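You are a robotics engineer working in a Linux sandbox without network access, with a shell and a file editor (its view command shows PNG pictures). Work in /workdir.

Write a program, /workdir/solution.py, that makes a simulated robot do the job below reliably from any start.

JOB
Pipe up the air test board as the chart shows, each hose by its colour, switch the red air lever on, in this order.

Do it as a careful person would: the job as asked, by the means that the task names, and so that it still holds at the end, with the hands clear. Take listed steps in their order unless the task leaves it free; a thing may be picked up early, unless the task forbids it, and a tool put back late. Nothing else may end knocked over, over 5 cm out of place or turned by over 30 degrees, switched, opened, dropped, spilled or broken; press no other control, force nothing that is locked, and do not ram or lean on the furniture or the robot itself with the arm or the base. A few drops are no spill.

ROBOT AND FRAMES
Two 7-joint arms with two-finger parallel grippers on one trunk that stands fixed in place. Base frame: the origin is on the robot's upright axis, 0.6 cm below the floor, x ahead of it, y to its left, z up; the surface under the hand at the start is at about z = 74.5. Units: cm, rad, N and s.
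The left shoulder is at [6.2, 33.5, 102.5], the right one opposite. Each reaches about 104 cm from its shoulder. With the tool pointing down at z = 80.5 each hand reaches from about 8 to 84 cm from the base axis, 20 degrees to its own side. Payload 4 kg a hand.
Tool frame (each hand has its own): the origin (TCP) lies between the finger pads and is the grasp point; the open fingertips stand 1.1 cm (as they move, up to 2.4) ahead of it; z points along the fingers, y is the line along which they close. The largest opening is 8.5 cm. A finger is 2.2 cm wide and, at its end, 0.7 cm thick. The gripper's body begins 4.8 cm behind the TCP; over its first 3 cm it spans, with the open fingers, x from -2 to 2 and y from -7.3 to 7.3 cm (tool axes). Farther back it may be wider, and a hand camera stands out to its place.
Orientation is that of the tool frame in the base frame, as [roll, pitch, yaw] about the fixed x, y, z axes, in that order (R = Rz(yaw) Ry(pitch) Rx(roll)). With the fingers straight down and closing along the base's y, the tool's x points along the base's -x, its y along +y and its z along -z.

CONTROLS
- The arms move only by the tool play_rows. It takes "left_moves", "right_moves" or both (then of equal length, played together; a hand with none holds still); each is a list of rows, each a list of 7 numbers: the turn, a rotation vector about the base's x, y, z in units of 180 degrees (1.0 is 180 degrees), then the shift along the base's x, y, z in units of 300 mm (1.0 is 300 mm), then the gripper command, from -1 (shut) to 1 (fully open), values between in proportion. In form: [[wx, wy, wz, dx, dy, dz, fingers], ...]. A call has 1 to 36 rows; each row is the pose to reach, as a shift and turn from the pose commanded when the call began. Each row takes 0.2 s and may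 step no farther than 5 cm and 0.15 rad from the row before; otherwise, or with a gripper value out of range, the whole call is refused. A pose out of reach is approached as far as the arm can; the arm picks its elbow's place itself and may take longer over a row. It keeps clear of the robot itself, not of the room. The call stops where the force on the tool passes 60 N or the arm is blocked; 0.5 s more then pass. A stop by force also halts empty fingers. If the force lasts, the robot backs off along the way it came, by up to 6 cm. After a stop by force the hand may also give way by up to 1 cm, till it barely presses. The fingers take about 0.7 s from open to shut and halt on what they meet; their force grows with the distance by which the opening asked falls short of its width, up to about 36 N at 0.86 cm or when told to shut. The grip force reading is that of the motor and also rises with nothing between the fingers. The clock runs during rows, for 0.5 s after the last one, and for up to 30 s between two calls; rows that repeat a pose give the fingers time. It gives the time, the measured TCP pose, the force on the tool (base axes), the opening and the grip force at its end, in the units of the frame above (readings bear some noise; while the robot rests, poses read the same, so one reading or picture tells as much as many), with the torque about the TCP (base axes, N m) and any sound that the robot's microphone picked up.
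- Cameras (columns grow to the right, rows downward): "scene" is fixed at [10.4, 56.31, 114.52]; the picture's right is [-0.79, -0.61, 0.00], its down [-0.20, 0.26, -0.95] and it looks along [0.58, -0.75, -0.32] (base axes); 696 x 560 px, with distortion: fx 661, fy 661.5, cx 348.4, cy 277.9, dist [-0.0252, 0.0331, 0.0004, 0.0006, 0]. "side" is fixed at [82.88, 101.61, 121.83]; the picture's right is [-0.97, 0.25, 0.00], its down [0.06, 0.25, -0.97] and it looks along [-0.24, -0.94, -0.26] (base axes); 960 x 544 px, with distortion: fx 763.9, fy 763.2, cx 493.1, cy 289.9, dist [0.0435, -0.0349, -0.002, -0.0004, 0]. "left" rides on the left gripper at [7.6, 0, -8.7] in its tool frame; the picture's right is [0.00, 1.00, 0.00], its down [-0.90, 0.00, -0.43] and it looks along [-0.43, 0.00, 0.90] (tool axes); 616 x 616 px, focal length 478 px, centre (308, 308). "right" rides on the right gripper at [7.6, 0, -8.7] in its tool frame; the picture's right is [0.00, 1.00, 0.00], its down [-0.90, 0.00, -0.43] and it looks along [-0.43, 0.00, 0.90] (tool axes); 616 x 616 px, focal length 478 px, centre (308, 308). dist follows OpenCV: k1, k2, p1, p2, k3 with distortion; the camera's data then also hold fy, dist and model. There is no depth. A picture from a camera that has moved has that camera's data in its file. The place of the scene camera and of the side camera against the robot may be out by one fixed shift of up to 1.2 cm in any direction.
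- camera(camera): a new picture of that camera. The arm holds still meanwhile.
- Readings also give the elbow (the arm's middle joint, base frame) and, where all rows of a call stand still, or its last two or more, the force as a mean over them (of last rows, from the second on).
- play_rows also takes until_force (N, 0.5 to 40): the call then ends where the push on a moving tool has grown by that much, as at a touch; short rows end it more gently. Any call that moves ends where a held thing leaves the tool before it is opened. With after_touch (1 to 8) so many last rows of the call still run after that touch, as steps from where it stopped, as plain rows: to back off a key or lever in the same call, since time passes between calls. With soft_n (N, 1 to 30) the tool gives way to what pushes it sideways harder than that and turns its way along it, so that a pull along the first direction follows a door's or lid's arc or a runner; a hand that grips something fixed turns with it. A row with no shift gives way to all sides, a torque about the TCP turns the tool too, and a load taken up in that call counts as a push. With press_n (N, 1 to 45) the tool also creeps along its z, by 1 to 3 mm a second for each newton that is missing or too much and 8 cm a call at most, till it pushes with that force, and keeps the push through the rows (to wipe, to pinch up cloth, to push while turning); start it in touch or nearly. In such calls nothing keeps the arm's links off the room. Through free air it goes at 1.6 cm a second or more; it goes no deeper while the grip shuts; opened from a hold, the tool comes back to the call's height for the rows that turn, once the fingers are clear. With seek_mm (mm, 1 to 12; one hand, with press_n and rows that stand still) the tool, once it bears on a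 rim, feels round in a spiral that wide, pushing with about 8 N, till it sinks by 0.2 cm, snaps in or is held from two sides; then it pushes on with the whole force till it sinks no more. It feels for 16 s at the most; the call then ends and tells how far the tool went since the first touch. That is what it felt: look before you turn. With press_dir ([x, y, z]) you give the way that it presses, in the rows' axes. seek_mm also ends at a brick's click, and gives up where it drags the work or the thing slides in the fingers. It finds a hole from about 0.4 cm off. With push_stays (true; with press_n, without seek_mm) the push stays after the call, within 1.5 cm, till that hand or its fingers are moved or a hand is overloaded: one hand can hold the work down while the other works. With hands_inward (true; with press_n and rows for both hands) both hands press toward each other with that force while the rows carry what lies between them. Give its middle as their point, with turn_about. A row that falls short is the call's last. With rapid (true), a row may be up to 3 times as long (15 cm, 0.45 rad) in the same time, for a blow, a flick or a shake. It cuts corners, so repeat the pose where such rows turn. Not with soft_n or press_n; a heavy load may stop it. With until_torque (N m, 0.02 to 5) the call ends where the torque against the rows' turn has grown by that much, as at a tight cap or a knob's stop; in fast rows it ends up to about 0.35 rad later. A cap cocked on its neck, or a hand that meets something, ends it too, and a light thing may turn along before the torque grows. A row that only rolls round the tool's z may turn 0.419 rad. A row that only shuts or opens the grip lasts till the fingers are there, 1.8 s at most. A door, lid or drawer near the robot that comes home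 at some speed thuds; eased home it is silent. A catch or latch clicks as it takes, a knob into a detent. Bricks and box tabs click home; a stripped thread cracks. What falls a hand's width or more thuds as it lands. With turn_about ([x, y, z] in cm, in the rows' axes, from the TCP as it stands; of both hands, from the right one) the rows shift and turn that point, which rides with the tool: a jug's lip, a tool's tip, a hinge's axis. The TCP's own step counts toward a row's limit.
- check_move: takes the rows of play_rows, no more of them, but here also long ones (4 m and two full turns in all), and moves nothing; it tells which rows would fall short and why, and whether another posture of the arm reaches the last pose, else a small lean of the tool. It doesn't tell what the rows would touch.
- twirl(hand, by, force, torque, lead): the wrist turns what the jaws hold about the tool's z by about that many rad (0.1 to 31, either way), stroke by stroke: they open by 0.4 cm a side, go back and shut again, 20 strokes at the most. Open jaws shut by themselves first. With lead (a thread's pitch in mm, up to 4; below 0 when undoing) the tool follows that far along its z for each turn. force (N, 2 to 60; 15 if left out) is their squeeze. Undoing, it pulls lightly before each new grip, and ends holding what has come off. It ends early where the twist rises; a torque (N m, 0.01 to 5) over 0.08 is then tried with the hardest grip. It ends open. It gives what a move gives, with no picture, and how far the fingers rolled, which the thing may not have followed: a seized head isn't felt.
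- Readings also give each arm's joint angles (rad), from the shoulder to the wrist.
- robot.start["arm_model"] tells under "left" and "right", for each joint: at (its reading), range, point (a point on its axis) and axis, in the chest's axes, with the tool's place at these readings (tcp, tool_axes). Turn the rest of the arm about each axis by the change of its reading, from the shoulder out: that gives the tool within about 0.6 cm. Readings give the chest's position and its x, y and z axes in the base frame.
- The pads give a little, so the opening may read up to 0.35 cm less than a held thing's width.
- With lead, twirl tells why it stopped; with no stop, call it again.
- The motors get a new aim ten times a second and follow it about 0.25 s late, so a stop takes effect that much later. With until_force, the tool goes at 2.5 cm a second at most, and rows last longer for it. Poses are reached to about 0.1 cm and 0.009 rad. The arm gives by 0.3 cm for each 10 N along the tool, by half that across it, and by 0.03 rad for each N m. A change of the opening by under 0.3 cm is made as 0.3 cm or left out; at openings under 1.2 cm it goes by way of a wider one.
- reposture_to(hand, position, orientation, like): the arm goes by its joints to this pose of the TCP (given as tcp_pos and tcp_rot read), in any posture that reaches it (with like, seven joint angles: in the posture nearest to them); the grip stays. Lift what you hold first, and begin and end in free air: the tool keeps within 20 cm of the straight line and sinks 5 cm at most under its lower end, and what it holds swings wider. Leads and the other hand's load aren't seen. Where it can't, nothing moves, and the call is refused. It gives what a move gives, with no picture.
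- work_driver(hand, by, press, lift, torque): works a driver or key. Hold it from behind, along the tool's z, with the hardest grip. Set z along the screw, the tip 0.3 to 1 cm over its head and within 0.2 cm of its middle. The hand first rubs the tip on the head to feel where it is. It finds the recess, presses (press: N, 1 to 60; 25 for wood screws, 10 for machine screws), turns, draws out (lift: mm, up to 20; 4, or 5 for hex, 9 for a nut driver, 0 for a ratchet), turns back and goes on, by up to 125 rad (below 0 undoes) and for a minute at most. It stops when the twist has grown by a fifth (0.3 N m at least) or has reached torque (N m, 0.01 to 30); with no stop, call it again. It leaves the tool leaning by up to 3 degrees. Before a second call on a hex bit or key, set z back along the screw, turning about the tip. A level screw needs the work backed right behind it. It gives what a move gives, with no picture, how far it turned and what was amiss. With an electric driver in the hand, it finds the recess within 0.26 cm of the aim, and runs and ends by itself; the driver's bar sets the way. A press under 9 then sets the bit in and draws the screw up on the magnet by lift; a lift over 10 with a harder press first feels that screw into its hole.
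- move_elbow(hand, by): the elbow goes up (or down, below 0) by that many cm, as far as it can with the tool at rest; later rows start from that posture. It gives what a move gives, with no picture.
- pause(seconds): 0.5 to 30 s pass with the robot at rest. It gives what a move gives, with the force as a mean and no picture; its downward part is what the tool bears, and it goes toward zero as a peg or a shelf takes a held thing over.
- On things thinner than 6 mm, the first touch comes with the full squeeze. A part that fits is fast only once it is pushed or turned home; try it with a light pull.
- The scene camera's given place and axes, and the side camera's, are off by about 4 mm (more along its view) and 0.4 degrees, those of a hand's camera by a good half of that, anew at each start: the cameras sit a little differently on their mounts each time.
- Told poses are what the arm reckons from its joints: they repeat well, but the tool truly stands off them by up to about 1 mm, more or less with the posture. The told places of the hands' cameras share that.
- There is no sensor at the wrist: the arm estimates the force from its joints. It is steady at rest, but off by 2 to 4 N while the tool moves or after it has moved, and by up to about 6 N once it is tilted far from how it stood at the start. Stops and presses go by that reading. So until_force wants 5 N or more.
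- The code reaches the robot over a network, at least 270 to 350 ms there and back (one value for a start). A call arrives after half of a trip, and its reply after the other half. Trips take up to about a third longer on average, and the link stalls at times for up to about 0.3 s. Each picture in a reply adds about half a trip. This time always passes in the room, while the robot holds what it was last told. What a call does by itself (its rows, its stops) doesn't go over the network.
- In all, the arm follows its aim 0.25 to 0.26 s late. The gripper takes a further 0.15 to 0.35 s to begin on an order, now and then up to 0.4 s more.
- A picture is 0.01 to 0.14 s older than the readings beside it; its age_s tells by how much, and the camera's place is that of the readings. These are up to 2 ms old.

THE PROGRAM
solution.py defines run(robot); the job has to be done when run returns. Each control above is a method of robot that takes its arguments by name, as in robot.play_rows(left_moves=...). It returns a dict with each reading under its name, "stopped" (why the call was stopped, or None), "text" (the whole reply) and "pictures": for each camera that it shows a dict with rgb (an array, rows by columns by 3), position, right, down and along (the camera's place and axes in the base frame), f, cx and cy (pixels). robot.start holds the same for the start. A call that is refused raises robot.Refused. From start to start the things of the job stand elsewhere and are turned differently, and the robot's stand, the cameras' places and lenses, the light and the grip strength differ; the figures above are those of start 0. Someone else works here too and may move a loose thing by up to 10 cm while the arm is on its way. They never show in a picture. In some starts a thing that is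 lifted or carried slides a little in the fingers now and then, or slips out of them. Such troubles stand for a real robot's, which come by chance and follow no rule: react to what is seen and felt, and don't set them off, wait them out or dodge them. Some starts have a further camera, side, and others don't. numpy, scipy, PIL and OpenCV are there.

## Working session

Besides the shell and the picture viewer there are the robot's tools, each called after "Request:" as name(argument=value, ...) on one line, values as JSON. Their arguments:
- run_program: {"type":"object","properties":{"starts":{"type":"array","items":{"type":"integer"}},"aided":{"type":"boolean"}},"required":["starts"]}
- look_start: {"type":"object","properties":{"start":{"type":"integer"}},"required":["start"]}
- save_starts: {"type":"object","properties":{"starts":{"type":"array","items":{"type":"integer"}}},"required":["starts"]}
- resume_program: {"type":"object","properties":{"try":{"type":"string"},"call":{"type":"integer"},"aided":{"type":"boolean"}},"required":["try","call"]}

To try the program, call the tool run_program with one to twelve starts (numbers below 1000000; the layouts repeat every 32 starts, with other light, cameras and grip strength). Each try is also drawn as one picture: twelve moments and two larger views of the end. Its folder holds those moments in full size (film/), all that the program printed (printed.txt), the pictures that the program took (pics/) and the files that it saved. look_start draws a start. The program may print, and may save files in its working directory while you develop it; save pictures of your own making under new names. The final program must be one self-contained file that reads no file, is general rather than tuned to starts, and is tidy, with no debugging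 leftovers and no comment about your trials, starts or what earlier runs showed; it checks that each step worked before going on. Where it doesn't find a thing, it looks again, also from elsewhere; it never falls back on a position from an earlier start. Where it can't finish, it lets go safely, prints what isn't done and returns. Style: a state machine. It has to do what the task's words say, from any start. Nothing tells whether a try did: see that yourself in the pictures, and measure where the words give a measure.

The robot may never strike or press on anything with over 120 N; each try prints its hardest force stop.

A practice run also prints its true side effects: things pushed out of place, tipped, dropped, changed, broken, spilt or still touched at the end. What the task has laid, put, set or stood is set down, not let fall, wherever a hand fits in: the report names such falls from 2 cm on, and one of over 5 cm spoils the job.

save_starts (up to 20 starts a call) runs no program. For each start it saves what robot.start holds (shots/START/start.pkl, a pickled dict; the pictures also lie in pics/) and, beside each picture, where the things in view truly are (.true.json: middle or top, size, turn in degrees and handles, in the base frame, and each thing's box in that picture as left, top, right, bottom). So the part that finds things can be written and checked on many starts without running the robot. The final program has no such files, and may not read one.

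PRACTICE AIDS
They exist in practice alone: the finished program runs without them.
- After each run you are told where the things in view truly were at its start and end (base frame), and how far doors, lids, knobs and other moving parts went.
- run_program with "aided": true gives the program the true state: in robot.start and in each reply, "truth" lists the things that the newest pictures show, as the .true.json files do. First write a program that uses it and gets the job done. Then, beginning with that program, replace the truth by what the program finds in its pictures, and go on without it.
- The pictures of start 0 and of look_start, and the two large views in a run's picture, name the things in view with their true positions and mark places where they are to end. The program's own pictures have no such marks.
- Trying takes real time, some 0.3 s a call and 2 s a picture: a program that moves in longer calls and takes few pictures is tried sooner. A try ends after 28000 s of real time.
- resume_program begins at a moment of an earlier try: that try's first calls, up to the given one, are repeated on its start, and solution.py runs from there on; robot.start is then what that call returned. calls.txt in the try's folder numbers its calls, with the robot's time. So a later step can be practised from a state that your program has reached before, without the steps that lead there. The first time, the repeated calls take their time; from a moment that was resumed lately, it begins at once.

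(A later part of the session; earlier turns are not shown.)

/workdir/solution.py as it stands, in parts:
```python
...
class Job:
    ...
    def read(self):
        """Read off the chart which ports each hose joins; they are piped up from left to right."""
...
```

Request:
run_program(starts=[320,322,324,328,331,332,334,338,339,343,350,351])

```text
start 320: the program ran to its end; ended at 1343 s after 622 calls; force stops 0; side effects: none; picture: runs/028_start320/film.png
truly, at the start (base frame, cm): yellow hose middle [66.0, 4.0, 73.8]; yellow hose plug middle [57.0, 6.8, 74.0], turned -90.0 degrees; yellow hose plug middle [57.0, 1.2, 74.0], turned -90.0 degrees; blue hose middle [53.2, 11.3, 74.0]; blue hose plug middle [44.6, 14.2, 74.0], turned -96.0 degrees; blue hose plug middle [44.0, 8.7, 74.0], turned -96.0 degrees; green hose middle [61.4, 13.7, 73.8]; green hose plug middle [53.5, 18.6, 74.0], turned -105.0 degrees; green hose plug middle [52.0, 13.2, 74.0], turned -105.0 degrees; red hose middle [70.4, -40.5, 73.8]; red hose plug middle [61.0, -39.8, 74.0], turned -77.0 degrees; red hose plug middle [62.3, -45.3, 74.0], turned -77.0 degrees; black hose middle [61.9, -56.1, 73.8]; black hose plug middle [55.0, -49.7, 74.0], turned -116.0 degrees; black hose plug middle [52.6, -54.7, 74.0], turned -116.0 degrees; red air lever middle [63.8, -8.2, 79.4], turned to 0.0 degrees (shut 0.0, open 90.0)
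truly, at the end (base frame, cm): yellow hose middle [58.0, -15.5, 87.5]; yellow hose plug middle [61.8, -11.8, 78.8], turned -160.0 degrees; yellow hose plug middle [53.4, -18.0, 78.8], turned -120.0 degrees; blue hose middle [62.2, -12.1, 86.9]; blue hose plug middle [69.6, -14.6, 78.8], turned -179.0 degrees; blue hose plug middle [54.0, -9.2, 78.8], turned -176.0 degrees; green hose middle [56.7, -19.6, 87.3]; green hose plug middle [60.8, -25.3, 78.8], turned 124.0 degrees; green hose plug middle [53.6, -13.6, 78.8], turned 137.0 degrees; red hose middle [60.9, -25.4, 86.9]; red hose plug middle [53.0, -22.4, 78.8], turned 12.0 degrees; red hose plug middle [68.6, -28.6, 78.8], turned -7.0 degrees; black hose middle [56.8, -28.0, 87.7]; black hose plug middle [52.8, -26.8, 78.8], turned 9.0 degrees; black hose plug middle [60.5, -29.7, 78.8], turned 1.0 degrees; red air lever middle [62.2, -6.3, 79.4], turned to 90.0 degrees (shut 0.0, open 90.0)
truly, parts that move: red air lever turns from 0 (shut) to 90 (open) degrees: 0 at the start, 0 to 90 on the way, 90 at the end
carry: the right hand has lost its hold
All hoses are piped up and the air is on.

start 322: the program ran to its end; ended at 1330 s after 603 calls; force stops 0; side effects: none; picture: runs/028_start322/film.png
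truly, at the start (base frame, cm): yellow hose middle [60.7, 10.9, 75.7]; yellow hose plug middle [51.8, 12.2, 74.8], turned -86.0 degrees; yellow hose plug middle [52.4, 6.6, 74.6], turned -85.0 degrees; blue hose middle [74.6, 33.7, 74.4]; blue hose plug middle [65.2, 31.8, 74.7], turned -58.0 degrees; blue hose plug middle [69.2, 25.6, 74.6], turned -51.0 degrees; green hose middle [71.2, 36.6, 74.6]; green hose plug middle [63.4, 42.0, 74.6], turned -107.0 degrees; green hose plug middle [61.8, 36.6, 74.7], turned -108.0 degrees; red hose middle [62.6, -21.2, 75.0]; red hose plug middle [53.9, -17.9, 74.6], turned -61.0 degrees; red hose plug middle [56.6, -22.8, 74.6], turned -61.0 degrees; black hose middle [61.8, -27.5, 74.3]; black hose plug middle [53.0, -30.8, 74.6], turned -52.0 degrees; black hose plug middle [56.4, -35.2, 74.6], turned -52.0 degrees; red air lever middle [71.0, 7.3, 80.0], turned to 0.0 degrees (shut 0.0, open 90.0)
truly, at the end (base frame, cm): yellow hose middle [67.0, -2.9, 87.5]; yellow hose plug middle [63.1, -4.8, 79.3], turned 94.0 degrees; yellow hose plug middle [69.8, 3.3, 79.3], turned -22.0 degrees; blue hose middle [69.8, 2.8, 87.5]; blue hose plug middle [78.1, 2.4, 79.3], turned -179.0 degrees; blue hose plug middle [61.6, 3.9, 79.3], turned -160.0 degrees; green hose middle [67.5, -5.3, 87.9]; green hose plug middle [62.4, -0.4, 79.3], turned -33.0 degrees; green hose plug middle [72.2, -10.1, 79.3], turned -45.0 degrees; red hose middle [73.1, -11.6, 85.9]; red hose plug middle [63.9, -9.1, 79.3], turned 6.0 degrees; red hose plug middle [80.5, -11.4, 79.3], turned 0.0 degrees; black hose middle [68.9, -13.6, 88.2]; black hose plug middle [64.7, -13.4, 79.3], turned 9.0 degrees; black hose plug middle [72.9, -14.4,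 79.3], turned 12.0 degrees; red air lever middle [68.9, 8.7, 80.0], turned to 90.0 degrees (shut 0.0, open 90.0)
truly, parts that move: red air lever turns from 0 (shut) to 90 (open) degrees: 0 at the start, 0 to 90 on the way, 90 at the end
carry: the right hand has lost its hold
All hoses are piped up and the air is on.

start 324: the program ran to its end; ended at 1399 s after 637 calls; force stops 0; side effects: none; picture: runs/028_start324/film.png
truly, at the start (base frame, cm): yellow hose middle [54.9, -17.9, 74.3]; yellow hose plug middle [48.6, -14.5, 73.7], turned -126.0 degrees; yellow hose plug middle [45.3, -19.1, 73.7], turned -125.0 degrees; blue hose middle [84.7, 0.1, 73.5]; blue hose plug middle [75.2, -0.3, 73.7], turned -71.0 degrees; blue hose plug middle [77.4, -5.5, 73.7], turned -71.0 degrees; green hose middle [82.3, 8.6, 73.5]; green hose plug middle [73.3, 11.0, 73.7], turned -88.0 degrees; green hose plug middle [73.3, 5.4, 73.7], turned -87.0 degrees; red hose middle [59.9, -54.7, 73.5]; red hose plug middle [52.4, -49.0, 73.7], turned -110.0 degrees; red hose plug middle [50.5, -54.3, 73.7], turned -110.0 degrees; black hose middle [67.3, -62.5, 73.5]; black hose plug middle [58.5, -59.3, 73.7], turned -94.0 degrees; black hose plug middle [58.1, -64.8, 73.7], turned -94.0 degrees; red air lever middle [69.5, -22.4, 79.1], turned to 0.0 degrees (shut 0.0, open 90.0)
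truly, at the end (base frame, cm): yellow hose middle [60.8, -29.9, 86.3]; yellow hose plug middle [57.8, -30.7, 78.4], turned 62.0 degrees; yellow hose plug middle [67.0, -25.6, 78.4], turned 20.0 degrees; blue hose middle [67.2, -25.5, 86.6]; blue hose plug middle [59.6, -22.1, 78.4], turned -20.0 degrees; blue hose plug middle [74.3, -29.5, 78.4], turned -23.0 degrees; green hose middle [60.9, -32.8, 86.9]; green hose plug middle [64.2, -39.0, 78.4], turned 90.0 degrees; green hose plug middle [58.7, -26.4, 78.4], turned 113.0 degrees; red hose middle [64.2, -38.8, 86.6]; red hose plug middle [56.9, -35.0, 78.4], turned -7.0 degrees; red hose plug middle [71.5, -43.2, 78.4], turned -13.0 degrees; black hose middle [59.8, -41.0, 87.3]; black hose plug middle [56.0, -39.3, 78.4], turned -16.0 degrees; black hose plug middle [63.3, -43.3, 78.4], turned -10.0 degrees; red air lever middle [68.1, -20.3, 79.1], turned to 90.0 degrees (shut 0.0, open 90.0)
truly, parts that move: red air lever turns from 0 (shut) to 90 (open) degrees: 0 at the start, 0 to 90 on the way, 90 at the end
carry: the right hand has lost its hold
let_go: the left hand has lost its hold
All hoses are piped up and the air is on.

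start 328: the program ran to its end; ended at 1173 s after 520 calls; force stops 0; side effects: none; picture: runs/028_start328/film.png
truly, at the start (base frame, cm): yellow hose middle [57.5, 14.8, 75.4]; yellow hose plug middle [51.0, 20.2, 74.1], turned -124.0 degrees; yellow hose plug middle [48.0, 15.4, 73.9], turned -123.0 degrees; blue hose middle [62.8, 37.1, 74.2]; blue hose plug middle [56.1, 30.3, 73.9], turned -25.0 degrees; blue hose plug middle [61.4, 27.9, 73.9], turned -26.0 degrees; green hose middle [63.6, 37.9, 73.6]; green hose plug middle [56.8, 44.2, 73.9], turned -115.0 degrees; green hose plug middle [54.3, 39.2, 73.9], turned -116.0 degrees; red hose middle [59.2, -23.3, 73.6]; red hose plug middle [51.0, -18.6, 73.9], turned -103.0 degrees; red hose plug middle [49.8, -24.0, 73.9], turned -103.0 degrees; black hose middle [50.9, -33.7, 73.6]; black hose plug middle [43.0, -28.7, 73.9], turned -106.0 degrees; black hose plug middle [41.5, -34.1, 73.9], turned -106.0 degrees; red air lever middle [65.6, 9.7, 79.3], turned to 0.0 degrees (shut 0.0, open 90.0)
truly, at the end (base frame, cm): yellow hose middle [58.9, 7.2, 82.9]; yellow hose plug middle [63.6, 6.1, 78.6], turned -144.0 degrees; yellow hose plug middle [55.2, -0.2, 78.6], turned -118.0 degrees; blue hose middle [63.4, 5.5, 86.7]; blue hose plug middle [71.4, 3.3, 78.6], turned -179.0 degrees; blue hose plug middle [55.7, 8.5, 78.6], turned -150.0 degrees; green hose middle [58.7, -1.8, 87.1]; green hose plug middle [62.8, -7.5, 78.6], turned 125.0 degrees; green hose plug middle [55.5, 4.1, 78.6], turned 144.0 degrees; red hose middle [62.7, -7.5, 86.7]; red hose plug middle [55.0, -4.6, 78.6], turned 13.0 degrees; red hose plug middle [70.6, -10.7, 78.6], turned -4.0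 degrees; black hose middle [58.7, -10.2, 87.5]; black hose plug middle [54.7, -9.0, 78.6], turned 11.0 degrees; black hose plug middle [62.5, -11.9, 78.6], turned -2.0 degrees; red air lever middle [63.9, 11.5, 79.3], turned to 90.0 degrees (shut 0.0, open 90.0)
truly, parts that move: red air lever turns from 0 (shut) to 90 (open) degrees: 0 at the start, 0 to 90 on the way, 90 at the end
All hoses are piped up and the air is on.

start 331: the program ran to its end; ended at 1169 s after 531 calls; force stops 0; side effects: none; picture: runs/028_start331/film.png
truly, at the start (base frame, cm): yellow hose middle [54.4, 23.8, 74.9]; yellow hose plug middle [45.1, 24.4, 74.5], turned -76.0 degrees; yellow hose plug middle [46.6, 18.9, 74.3], turned -75.0 degrees; blue hose middle [65.8, 34.2, 74.0]; blue hose plug middle [58.7, 40.4, 74.3], turned -114.0 degrees; blue hose plug middle [56.5, 35.3, 74.3], turned -114.0 degrees; green hose middle [62.1, 50.1, 74.0]; green hose plug middle [52.8, 51.5, 74.3], turned -81.0 degrees; green hose plug middle [53.7, 46.0, 74.3], turned -81.0 degrees; red hose middle [58.7, -9.2, 74.7]; red hose plug middle [51.5, -4.2, 74.3], turned -71.0 degrees; red hose plug middle [53.4, -9.4, 74.3], turned -70.0 degrees; black hose middle [66.0, -26.7, 74.0]; black hose plug middle [58.8, -20.7, 74.3], turned -113.0 degrees; black hose plug middle [56.7, -25.8, 74.3], turned -113.0 degrees; red air lever middle [67.5, 18.6, 79.7], turned to 0.0 degrees (shut 0.0, open 90.0)
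truly, at the end (base frame, cm): yellow hose middle [63.7, 10.2, 87.7]; yellow hose plug middle [66.5, 14.6, 79.0], turned -151.0 degrees; yellow hose plug middle [60.1, 6.3, 79.0], turned -115.0 degrees; blue hose middle [66.5, 14.0, 87.2]; blue hose plug middle [74.8, 14.0, 79.0], turned -173.0 degrees; blue hose plug middle [58.3, 14.9, 79.0], turned -143.0 degrees; green hose middle [63.6, 5.8, 87.5]; green hose plug middle [69.3, 1.3, 79.0], turned 133.0 degrees; green hose plug middle [59.2, 10.6, 79.0], turned 177.0 degrees; red hose middle [67.8, -1.2, 82.3]; red hose plug middle [77.7, 0.3, 79.0], turned -161.0 degrees; red hose plug middle [61.0, 2.0, 79.0], turned -67.0 degrees; black hose middle [66.1, -2.4, 87.9]; black hose plug middle [61.9, -2.4, 79.0], turned 18.0 degrees; black hose plug middle [70.3, -3.0, 79.0], turned 17.0 degrees; red air lever middle [65.4, 19.9, 79.7], turned to 90.0 degrees (shut 0.0, open 90.0)
truly, parts that move: red air lever turns from 0 (shut) to 90 (open) degrees: 0 at the start, 0 to 90 on the way, 90 at the end
All hoses are piped up and the air is on.

start 332: the program ran to its end; ended at 1180 s after 535 calls; force stops 0; side effects: none; picture: runs/028_start332/film.png
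truly, at the start (base frame, cm): yellow hose middle [53.9, 8.1, 74.6]; yellow hose plug middle [47.6, 10.3, 74.8], turned -120.0 degrees; yellow hose plug middle [44.8, 5.5, 74.8], turned -119.0 degrees; blue hose middle [54.5, 25.5, 75.5]; blue hose plug middle [45.3, 25.2, 74.8], turned -70.0 degrees; blue hose plug middle [47.1, 19.8, 75.0], turned -75.0 degrees; green hose middle [61.7, 27.3, 74.5]; green hose plug middle [54.0, 32.7, 74.8], turned -108.0 degrees; green hose plug middle [52.3, 27.3, 74.8], turned -108.0 degrees; red hose middle [71.2, -33.4, 74.5]; red hose plug middle [64.0, -28.9, 74.8], turned -105.0 degrees; red hose plug middle [62.5, -34.3, 74.8], turned -105.0 degrees; black hose middle [56.4, -42.1, 74.5]; black hose plug middle [47.5, -39.0, 74.8], turned -92.0 degrees; black hose plug middle [47.3, -44.6, 74.8], turned -92.0 degrees; red air lever middle [64.5, 1.2, 80.1], turned to 0.0 degrees (shut 0.0, open 90.0)
truly, at the end (base frame, cm): yellow hose middle [60.5, -4.5, 86.9]; yellow hose plug middle [62.6, -2.4, 79.5], turned -140.0 degrees; yellow hose plug middle [54.3, -8.9, 79.5], turned -85.0 degrees; blue hose middle [63.0, -1.5, 87.5]; blue hose plug middle [70.5, -4.9, 79.5], turned 171.0 degrees; blue hose plug middle [54.6, -0.1, 79.5], turned 179.0 degrees; green hose middle [58.0, -10.4, 88.0]; green hose plug middle [62.1, -16.0, 79.5], turned 126.0 degrees; green hose plug middle [54.5, -4.5, 79.5], turned 136.0 degrees; red hose middle [61.8, -15.8, 87.2]; red hose plug middle [54.2, -13.3, 79.5], turned 4.0 degrees; red hose plug middle [70.0, -18.9, 79.5], turned -2.0 degrees; black hose middle [58.1, -18.8, 88.4]; black hose plug middle [54.0, -17.7, 79.5], turned 4.0 degrees; black hose plug middle [62.0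, -20.4, 79.5], turned 1.0 degrees; red air lever middle [62.7, 3.1, 80.1], turned to 90.0 degrees (shut 0.0, open 90.0)
truly, parts that move: red air lever turns from 0 (shut) to 90 (open) degrees: 0 at the start, 0 to 90 on the way, 90 at the end
All hoses are piped up and the air is on.

start 334: the program ran to its end; ended at 1220 s after 530 calls; force stops 0; side effects: none; picture: runs/028_start334/film.png
truly, at the start (base frame, cm): yellow hose middle [62.5, 14.8, 77.0]; yellow hose plug middle [56.2, 20.2, 74.7], turned -117.0 degrees; yellow hose plug middle [54.2, 14.8, 74.4], turned -115.0 degrees; blue hose middle [64.5, 26.9, 74.1]; blue hose plug middle [59.9, 35.1, 74.4], turned -133.0 degrees; blue hose plug middle [56.1, 31.0, 74.4], turned -133.0 degrees; green hose middle [79.9, 38.4, 74.1]; green hose plug middle [71.2, 42.0, 74.4], turned -95.0 degrees; green hose plug middle [70.7, 36.4, 74.4], turned -95.0 degrees; red hose middle [74.6, -27.6, 74.1]; red hose plug middle [67.2, -21.7, 74.4], turned -111.0 degrees; red hose plug middle [65.2, -27.0, 74.4], turned -111.0 degrees; black hose middle [52.1, -24.1, 74.1]; black hose plug middle [42.9, -22.6, 74.4], turned -82.0 degrees; black hose plug middle [43.7, -28.1, 74.4], turned -82.0 degrees; red air lever middle [72.5, 9.2, 79.8], turned to 0.0 degrees (shut 0.0, open 90.0)
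truly, at the end (base frame, cm): yellow hose middle [65.1, 6.1, 82.0]; yellow hose plug middle [70.1, 5.8, 79.1], turned -140.0 degrees; yellow hose plug middle [61.1, 0.4, 79.1], turned -130.0 degrees; blue hose middle [69.9, 5.3, 87.3]; blue hose plug middle [77.6, 2.3, 79.1], turned 171.0 degrees; blue hose plug middle [62.6, 9.1, 79.1], turned -161.0 degrees; green hose middle [64.3, -1.6, 87.6]; green hose plug middle [67.9, -7.6, 79.1], turned 120.0 degrees; green hose plug middle [61.8, 4.8, 79.1], turned 159.0 degrees; red hose middle [67.9, -7.5, 87.2]; red hose plug middle [60.4, -3.9, 79.1], turned 11.0 degrees; red hose plug middle [75.4, -11.5, 79.1], turned -6.0 degrees; black hose middle [63.5, -9.8, 88.0]; black hose plug middle [59.7, -8.3, 79.1], turned 12.0 degrees; black hose plug middle [67.2, -11.9, 79.1], turned -8.0 degrees; red air lever middle [71.0, 11.2, 79.8], turned to 90.0 degrees (shut 0.0, open 90.0)
truly, parts that move: red air lever turns from 0 (shut) to 90 (open) degrees: 0 at the start, 0 to 90 on the way, 90 at the end
All hoses are piped up and the air is on.

start 338: the program ran to its end; ended at 1191 s after 542 calls; force stops 0; side effects: none; picture: runs/028_start338/film.png
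truly, at the start (base frame, cm): yellow hose middle [60.6, 9.6, 74.2]; yellow hose plug middle [52.5, 11.4, 74.5], turned -100.0 degrees; yellow hose plug middle [51.5, 5.9, 74.5], turned -99.0 degrees; blue hose middle [61.8, 21.7, 74.2]; blue hose plug middle [52.4, 21.8, 74.5], turned -73.0 degrees; blue hose plug middle [54.0, 16.5, 74.5], turned -73.0 degrees; green hose middle [83.0, 33.1, 74.2]; green hose plug middle [74.3, 36.6, 74.5], turned -95.0 degrees; green hose plug middle [73.9, 31.0, 74.5], turned -95.0 degrees; red hose middle [60.8, -32.3, 74.2]; red hose plug middle [52.7, -27.4, 74.5], turned -104.0 degrees; red hose plug middle [51.4, -32.8, 74.5], turned -104.0 degrees; black hose middle [63.7, -51.3, 74.2]; black hose plug middle [58.0, -43.8, 74.5], turned -126.0 degrees; black hose plug middle [54.7, -48.4, 74.5], turned -126.0 degrees; red air lever middle [70.6, -0.4, 79.8], turned to 0.0 degrees (shut 0.0, open 90.0)
truly, at the end (base frame, cm): yellow hose middle [65.2, -6.0, 87.5]; yellow hose plug middle [68.2, -3.7, 79.2], turned -162.0 degrees; yellow hose plug middle [59.1, -8.9, 79.2], turned -101.0 degrees; blue hose middle [68.1, -4.0, 87.4]; blue hose plug middle [75.7, -7.4, 79.2], turned 173.0 degrees; blue hose plug middle [60.7, -0.3, 79.2], turned 179.0 degrees; green hose middle [62.3, -10.9, 87.6]; green hose plug middle [65.7, -17.1, 79.2], turned 90.0 degrees; green hose plug middle [59.9, -4.6, 79.2], turned 114.0 degrees; red hose middle [65.7, -17.0, 87.3]; red hose plug middle [58.3, -13.3, 79.2], turned 8.0 degrees; red hose plug middle [73.1, -21.2, 79.2], turned -11.0 degrees; black hose middle [61.3, -19.2, 88.1]; black hose plug middle [57.5, -17.6, 79.2], turned 3.0 degrees; black hose plug middle [64.9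, -21.4, 79.2], turned -11.0 degrees; red air lever middle [69.2, 1.7, 79.8], turned to 90.0 degrees (shut 0.0, open 90.0)
truly, parts that move: red air lever turns from 0 (shut) to 90 (open) degrees: 0 at the start, 0 to 90 on the way, 90 at the end
All hoses are piped up and the air is on.

start 339: the program ran to its end; ended at 1320 s after 594 calls; force stops 0; side effects: none; picture: runs/028_start339/film.png
truly, at the start (base frame, cm): yellow hose middle [48.0, 12.5, 74.9]; yellow hose plug middle [42.7, 12.8, 74.4], turned -110.0 degrees; yellow hose plug middle [40.8, 7.5, 74.4], turned -110.0 degrees; blue hose middle [56.4, 30.6, 74.1]; blue hose plug middle [47.1, 28.7, 74.4], turned -61.0 degrees; blue hose plug middle [49.9, 23.8, 74.4], turned -61.0 degrees; green hose middle [55.5, 46.6, 74.1]; green hose plug middle [46.8, 43.1, 74.4], turned -51.0 degrees; green hose plug middle [50.3, 38.8, 74.4], turned -51.0 degrees; red hose middle [53.8, -17.7, 75.1]; red hose plug middle [44.2, -16.7, 74.4], turned -70.0 degrees; red hose plug middle [46.1, -22.0, 74.4], turned -70.0 degrees; black hose middle [54.3, -37.7, 74.1]; black hose plug middle [47.6, -31.1, 74.4], turned -117.0 degrees; black hose plug middle [45.0, -36.1, 74.4], turned -117.0 degrees; red air lever middle [62.3, 7.8, 79.8], turned to 0.0 degrees (shut 0.0, open 90.0)
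truly, at the end (base frame, cm): yellow hose middle [59.9, 0.9, 85.8]; yellow hose plug middle [60.5, 4.0, 79.1], turned -122.0 degrees; yellow hose plug middle [52.7, -2.8, 79.1], turned -170.0 degrees; blue hose middle [60.8, 3.8, 87.2]; blue hose plug middle [52.6, 5.9, 79.1], turned 31.0 degrees; blue hose plug middle [68.6, 1.9, 79.1], turned -36.0 degrees; green hose middle [56.9, -3.9, 87.6]; green hose plug middle [52.6, 1.5, 79.1], turned -26.0 degrees; green hose plug middle [60.8, -9.5, 79.1], turned -28.0 degrees; red hose middle [61.0, -10.8, 87.0]; red hose plug middle [52.8, -7.3, 79.1], turned 12.0 degrees; red hose plug middle [68.9, -12.1, 79.1], turned -7.0 degrees; black hose middle [57.0, -12.5, 88.0]; black hose plug middle [52.9, -11.7, 79.1], turned 20.0 degrees; black hose plug middle [60.9, -13.9, 79.1], turned 7.0 degrees; red air lever middle [60.5, 9.5, 79.8], turned to 90.0 degrees (shut 0.0, open 90.0)
truly, parts that move: red air lever turns from 0 (shut) to 90 (open) degrees: 0 at the start, 0 to 90 on the way, 90 at the end
pick: the hose is not where it was seen
pick: the left hand has lost its hold
All hoses are piped up and the air is on.

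start 343: the program ran to its end; ended at 1159 s after 533 calls; force stops 0; side effects: none; picture: runs/028_start343/film.png
truly, at the start (base frame, cm): yellow hose middle [56.6, -3.4, 78.6]; yellow hose plug middle [50.3, -0.2, 74.3], turned -94.0 degrees; yellow hose plug middle [49.9, -5.8, 74.3], turned -94.0 degrees; blue hose middle [78.1, 16.8, 74.1]; blue hose plug middle [69.8, 21.2, 74.3], turned -101.0 degrees; blue hose plug middle [68.8, 15.7, 74.3], turned -101.0 degrees; green hose middle [57.8, 25.0, 74.1]; green hose plug middle [50.4, 30.8, 74.3], turned -111.0 degrees; green hose plug middle [48.4, 25.6, 74.3], turned -111.0 degrees; red hose middle [55.9, -34.4, 74.1]; red hose plug middle [47.0, -30.8, 74.3], turned -96.0 degrees; red hose plug middle [46.9, -36.2, 74.3], turned -97.0 degrees; black hose middle [64.5, -57.3, 74.1]; black hose plug middle [60.4, -48.8, 74.3], turned -137.0 degrees; black hose plug middle [56.3, -52.7, 74.3], turned -137.0 degrees; red air lever middle [68.2, -5.0, 79.7], turned to 0.0 degrees (shut 0.0, open 90.0)
truly, at the end (base frame, cm): yellow hose middle [61.1, -6.7, 81.9]; yellow hose plug middle [65.8, -8.4, 79.0], turned -123.0 degrees; yellow hose plug middle [56.8, -13.7, 79.0], turned -172.0 degrees; blue hose middle [65.7, -8.8, 87.2]; blue hose plug middle [73.3, -12.0, 79.0], turned 174.0 degrees; blue hose plug middle [58.3, -5.0, 79.1], turned 180.0 degrees; green hose middle [60.1, -15.7, 87.6]; green hose plug middle [63.5, -21.8, 79.0], turned 119.0 degrees; green hose plug middle [57.5, -9.4, 79.0], turned 129.0 degrees; red hose middle [63.5, -21.6, 87.2]; red hose plug middle [56.1, -18.0, 79.0], turned 4.0 degrees; red hose plug middle [70.9, -25.7, 79.0], turned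 -10.0 degrees; black hose middle [59.2, -23.9, 88.0]; black hose plug middle [55.3, -22.4, 79.0], turned 2.0 degrees; black hose plug middle [62.8, -26.1, 79.0], turned -10.0 degrees; red air lever middle [66.8, -2.9, 79.7], turned to 90.0 degrees (shut 0.0, open 90.0)
truly, parts that move: red air lever turns from 0 (shut) to 90 (open) degrees: 0 at the start, 0 to 90 on the way, 90 at the end
All hoses are piped up and the air is on.

start 350: the program ran to its end; ended at 1356 s after 596 calls; force stops 0; side effects: none; picture: runs/028_start350/film.png
truly, at the start (base frame, cm): yellow hose middle [63.1, 19.8, 76.1]; yellow hose plug middle [54.0, 20.6, 75.6], turned -81.0 degrees; yellow hose plug middle [55.0, 15.0, 75.4], turned -81.0 degrees; blue hose middle [63.3, 34.6, 75.1]; blue hose plug middle [53.9, 34.6, 75.4], turned -72.0 degrees; blue hose plug middle [55.6, 29.2, 75.4], turned -73.0 degrees; green hose middle [71.3, 41.2, 75.1]; green hose plug middle [63.6, 46.7, 75.4], turned -108.0 degrees; green hose plug middle [61.9, 41.3, 75.4], turned -108.0 degrees; red hose middle [56.5, -11.5, 75.9]; red hose plug middle [50.2, -4.9, 75.4], turned -86.0 degrees; red hose plug middle [50.6, -10.5, 75.4], turned -85.0 degrees; black hose middle [63.7, -21.0, 75.1]; black hose plug middle [54.8, -18.1, 75.4], turned -91.0 degrees; black hose plug middle [54.7, -23.7, 75.4], turned -91.0 degrees; red air lever middle [74.3, 12.5, 80.8], turned to 0.0 degrees (shut 0.0, open 90.0)
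truly, at the end (base frame, cm): yellow hose middle [67.6, 6.8, 88.9]; yellow hose plug middle [71.9, 9.2, 80.1], turned -151.0 degrees; yellow hose plug middle [62.9, 3.9, 80.1], turned -108.0 degrees; blue hose middle [71.8, 8.9, 88.3]; blue hose plug middle [79.4, 5.6, 80.1], turned 176.0 degrees; blue hose plug middle [64.4, 12.5, 80.1], turned -159.0 degrees; green hose middle [65.8, 1.9, 88.6]; green hose plug middle [69.6, -4.2, 80.1], turned 126.0 degrees; green hose plug middle [63.7, 8.2, 80.1], turned 161.0 degrees; red hose middle [67.8, -5.9, 85.1]; red hose plug middle [77.0, -8.2, 80.1], turned -175.0 degrees; red hose plug middle [62.2, -0.5, 80.1], turned -41.0 degrees; black hose middle [65.2, -6.4, 89.0]; black hose plug middle [61.4, -4.8, 80.1], turned 17.0 degrees; black hose plug middle [68.9, -8.5, 80.1], turned -4.0 degrees; red air lever middle [72.9, 14.6, 80.8], turned to 90.0 degrees (shut 0.0, open 90.0)
truly, parts that move: red air lever turns from 0 (shut) to 90 (open) degrees: 0 at the start, 0 to 90 on the way, 90 at the end
carry: the right hand has lost its hold
take: the free plug is not where it was seen
All hoses are piped up and the air is on.

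start 351: the program ran to its end; ended at 1183 s after 543 calls; force stops 0; side effects: none; picture: runs/028_start351/film.png
truly, at the start (base frame, cm): yellow hose middle [54.8, 10.0, 74.2]; yellow hose plug middle [48.4, 8.3, 74.2], turned -87.0 degrees; yellow hose plug middle [48.6, 2.7, 74.2], turned -87.0 degrees; blue hose middle [75.6, 23.5, 74.0]; blue hose plug middle [67.5, 28.3, 74.2], turned -103.0 degrees; blue hose plug middle [66.2, 22.9, 74.2], turned -103.0 degrees; green hose middle [51.3, 19.0, 74.0]; green hose plug middle [44.4, 25.3, 74.2], turned -116.0 degrees; green hose plug middle [42.0, 20.3, 74.2], turned -116.0 degrees; red hose middle [61.8, -22.2, 75.0]; red hose plug middle [52.6, -24.5, 74.3], turned -50.0 degrees; red hose plug middle [56.1, -28.9, 74.4], turned -53.0 degrees; black hose middle [75.5, -38.7, 74.0]; black hose plug middle [66.2, -39.9, 74.2], turned -66.0 degrees; black hose plug middle [68.5, -45.0, 74.2], turned -66.0 degrees; red air lever middle [68.8, 4.9, 79.6], turned to 0.0 degrees (shut 0.0, open 90.0)
truly, at the end (base frame, cm): yellow hose middle [66.5, -2.2, 86.3]; yellow hose plug middle [67.4, 1.1, 79.0], turned -146.0 degrees; yellow hose plug middle [60.1, -6.5, 79.0], turned -79.0 degrees; blue hose middle [67.4, 0.8, 87.1]; blue hose plug middle [75.6, -0.4, 79.0], turned -174.0 degrees; blue hose plug middle [59.3, 2.3, 79.0], turned -163.0 degrees; green hose middle [64.0, -7.5, 87.5]; green hose plug middle [68.8, -12.4, 79.0], turned 135.0 degrees; green hose plug middle [59.7, -2.1, 79.0], turned 164.0 degrees; red hose middle [68.8, -14.1, 86.8]; red hose plug middle [60.6, -10.9, 79.0], turned 3.0 degrees; red hose plug middle [77.0, -14.3, 79.0], turned -13.0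 degrees; black hose middle [65.2, -15.8, 87.9]; black hose plug middle [61.0, -15.3, 79.0], turned 9.0 degrees; black hose plug middle [69.2, -16.8, 79.0], turned 6.0 degrees; red air lever middle [66.9, 6.5, 79.6], turned to 90.0 degrees (shut 0.0, open 90.0)
truly, parts that move: red air lever turns from 0 (shut) to 90 (open) degrees: 0 at the start, 0 to 90 on the way, 90 at the end
All hoses are piped up and the air is on.
```

```bash
cd /workdir && md5sum solution.py && wc -l solution.py && python3 -c "import ast;ast.parse(open('solution.py').read());print('ok')" && grep -nE "open\(|truth|imwrite|pickle|np\.load|np\.save" solution.py; cat last.py; python3 last.py 28 -7 && cp v/a.png v/r28_board.png; python3 last.py 28 -1 && cp v/a.png v/r28_lever.png; ls -la v/r28*
```

```text
ddf79c4be685ea01b2346e4cecb71aa9  solution.py
1415 solution.py
ok
import sys,glob,cv2,numpy as np
ims=[]
for d in sorted(glob.glob('runs/%03d_start*'%int(sys.argv[1]))):
    f=sorted(glob.glob(d+'/pics/*.png'),key=lambda f:int(f.split('/')[-1].split('_')[0]))[int(sys.argv[2])]
    im=cv2.imread(f).astype(np.float32); im=np.clip(im*170/np.percentile(im,75),0,255).astype(np.uint8)
    im=cv2.resize(im,(400,400),interpolation=cv2.INTER_AREA); cv2.putText(im,d.split('start')[1],(5,22),0,.7,(0,0,255),2); ims.append(im)
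while len(ims)%4: ims.append(ims[0]*0)
cv2.imwrite('v/a.png',np.vstack([np.hstack(ims[i:i+4]) for i in range(0,len(ims),4)]))
-rw-r--r-- 1 agent agent 2906303 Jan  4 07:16 v/r28_board.png
-rw-r--r-- 1 agent agent 2767567 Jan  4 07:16 v/r28_lever.png
```

View /workdir/v/r28_board.png

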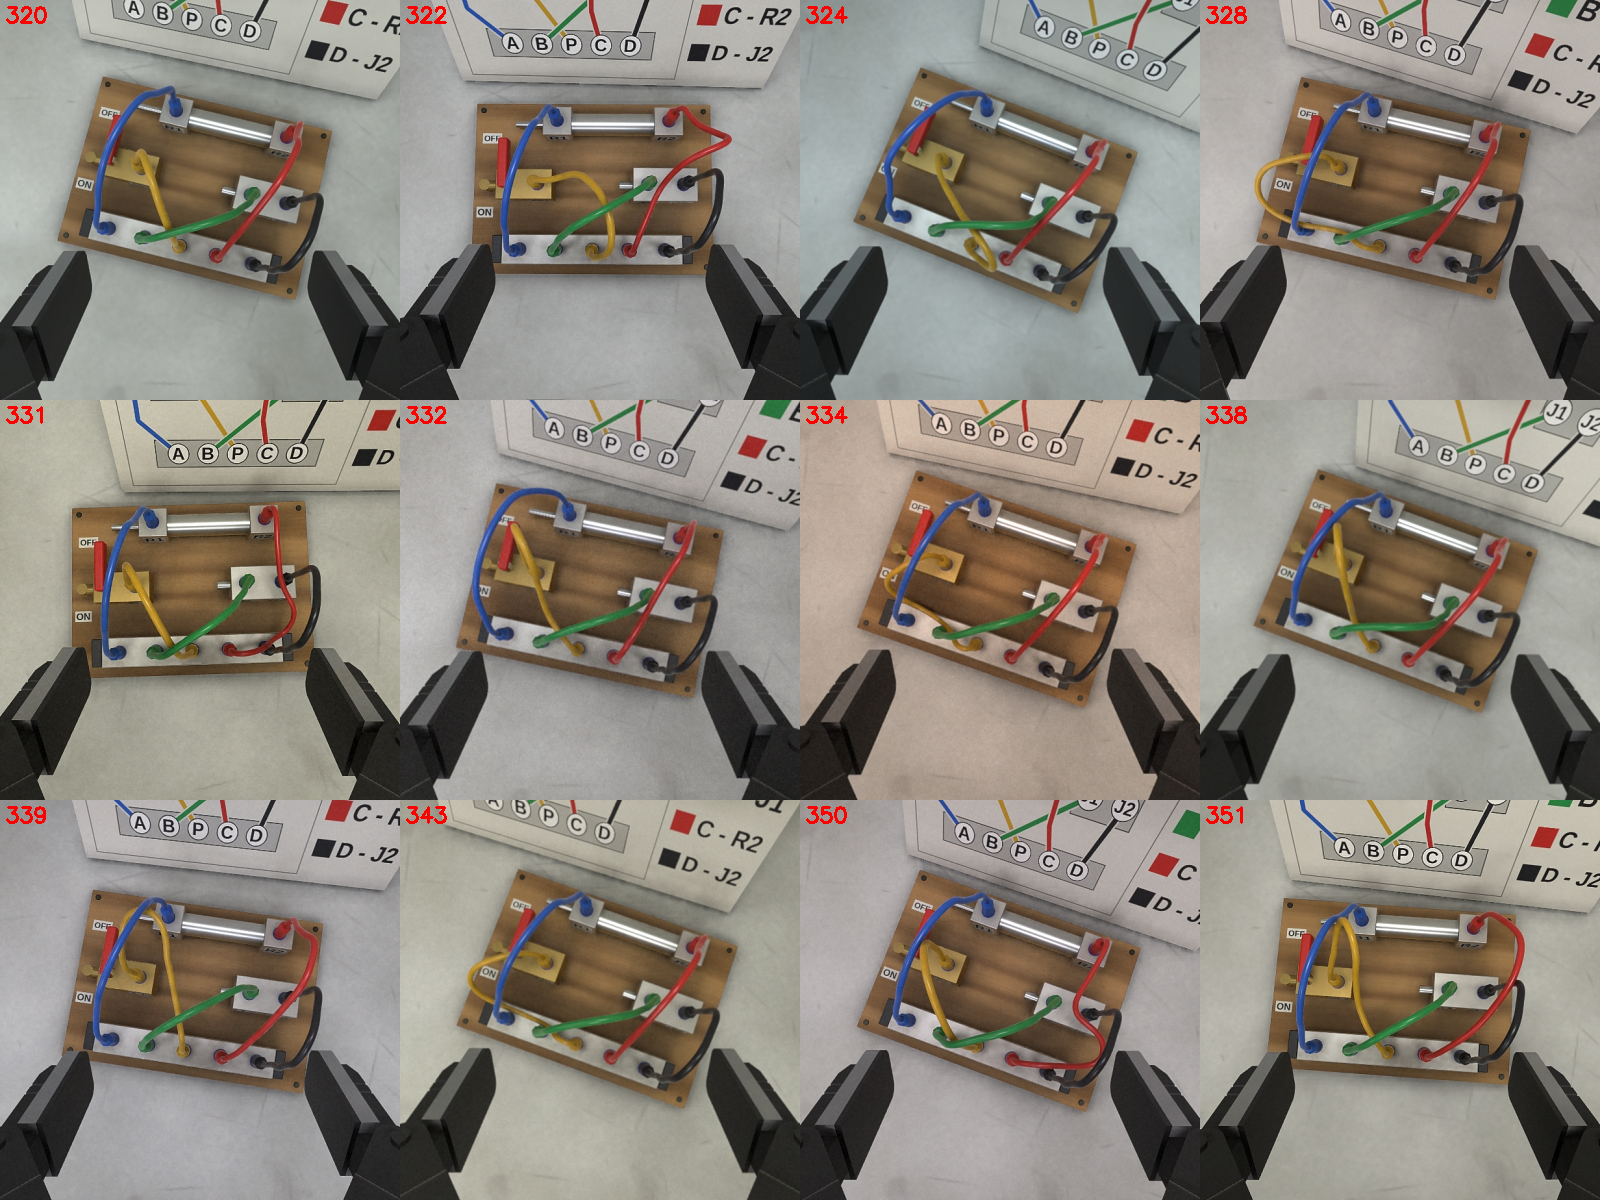

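View /workdir/v/r28_lever.png

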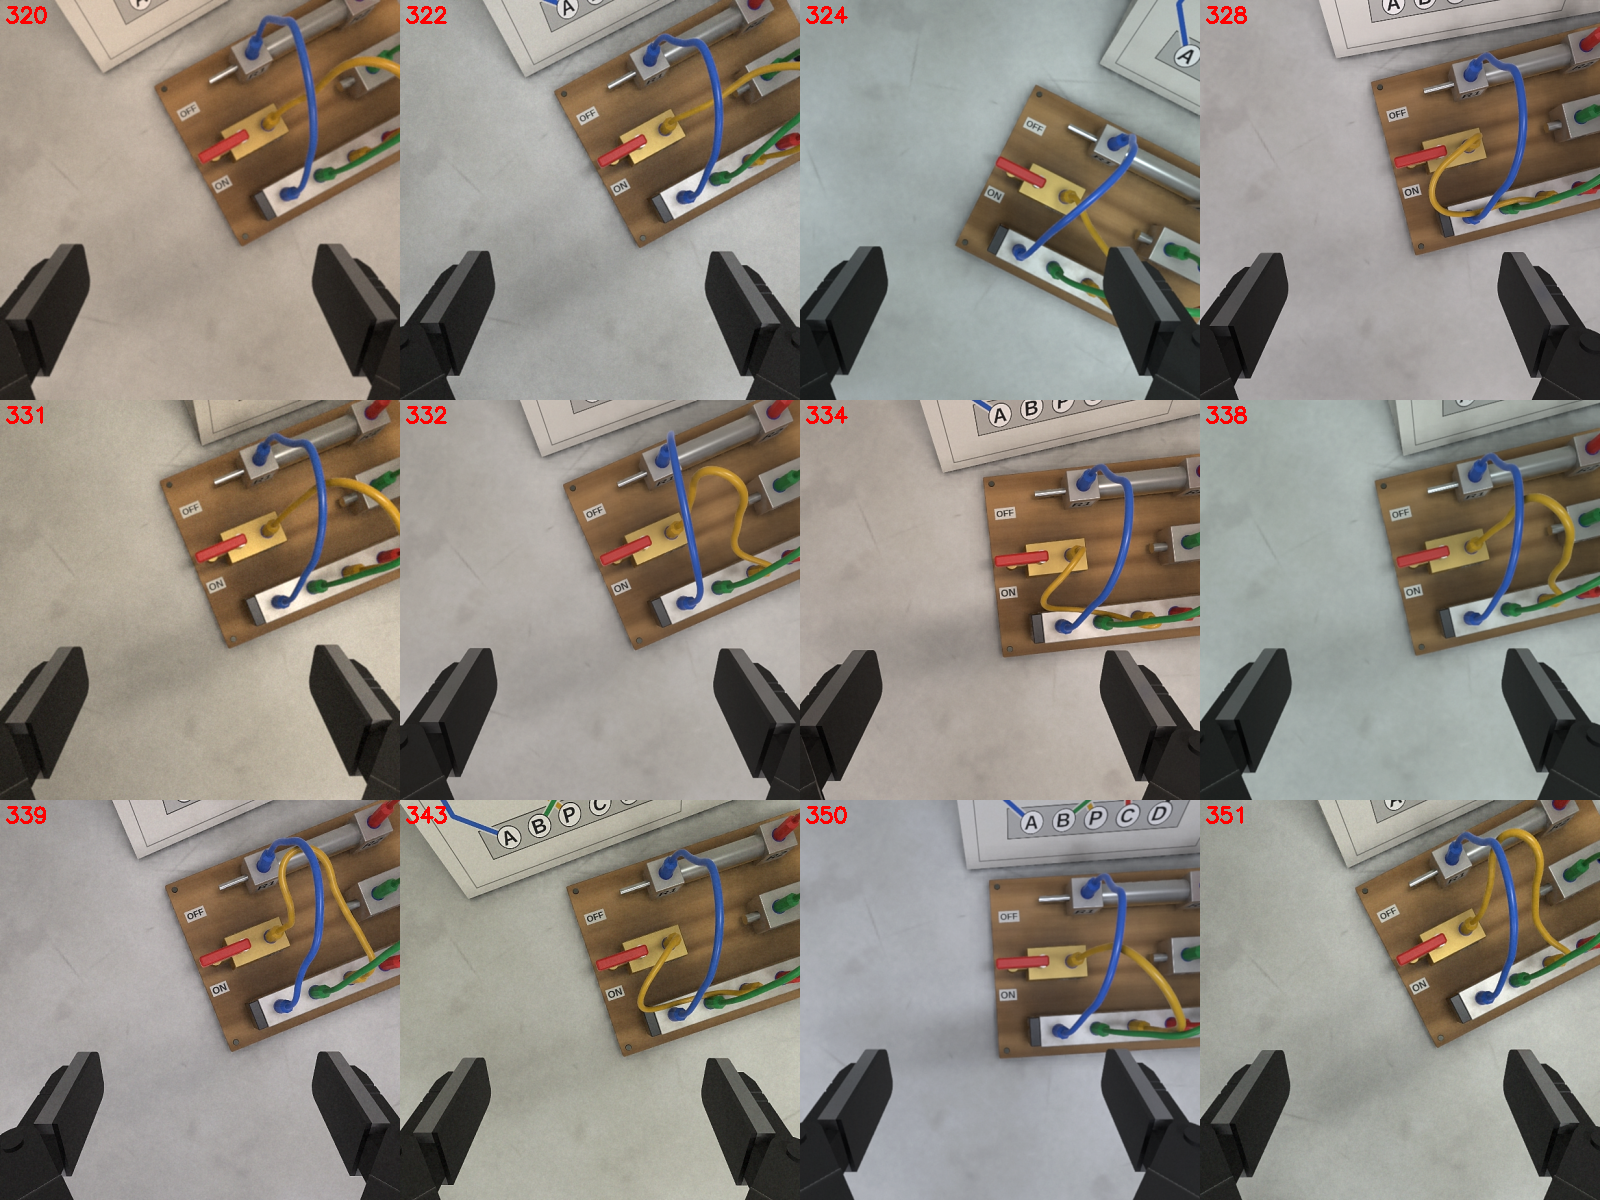

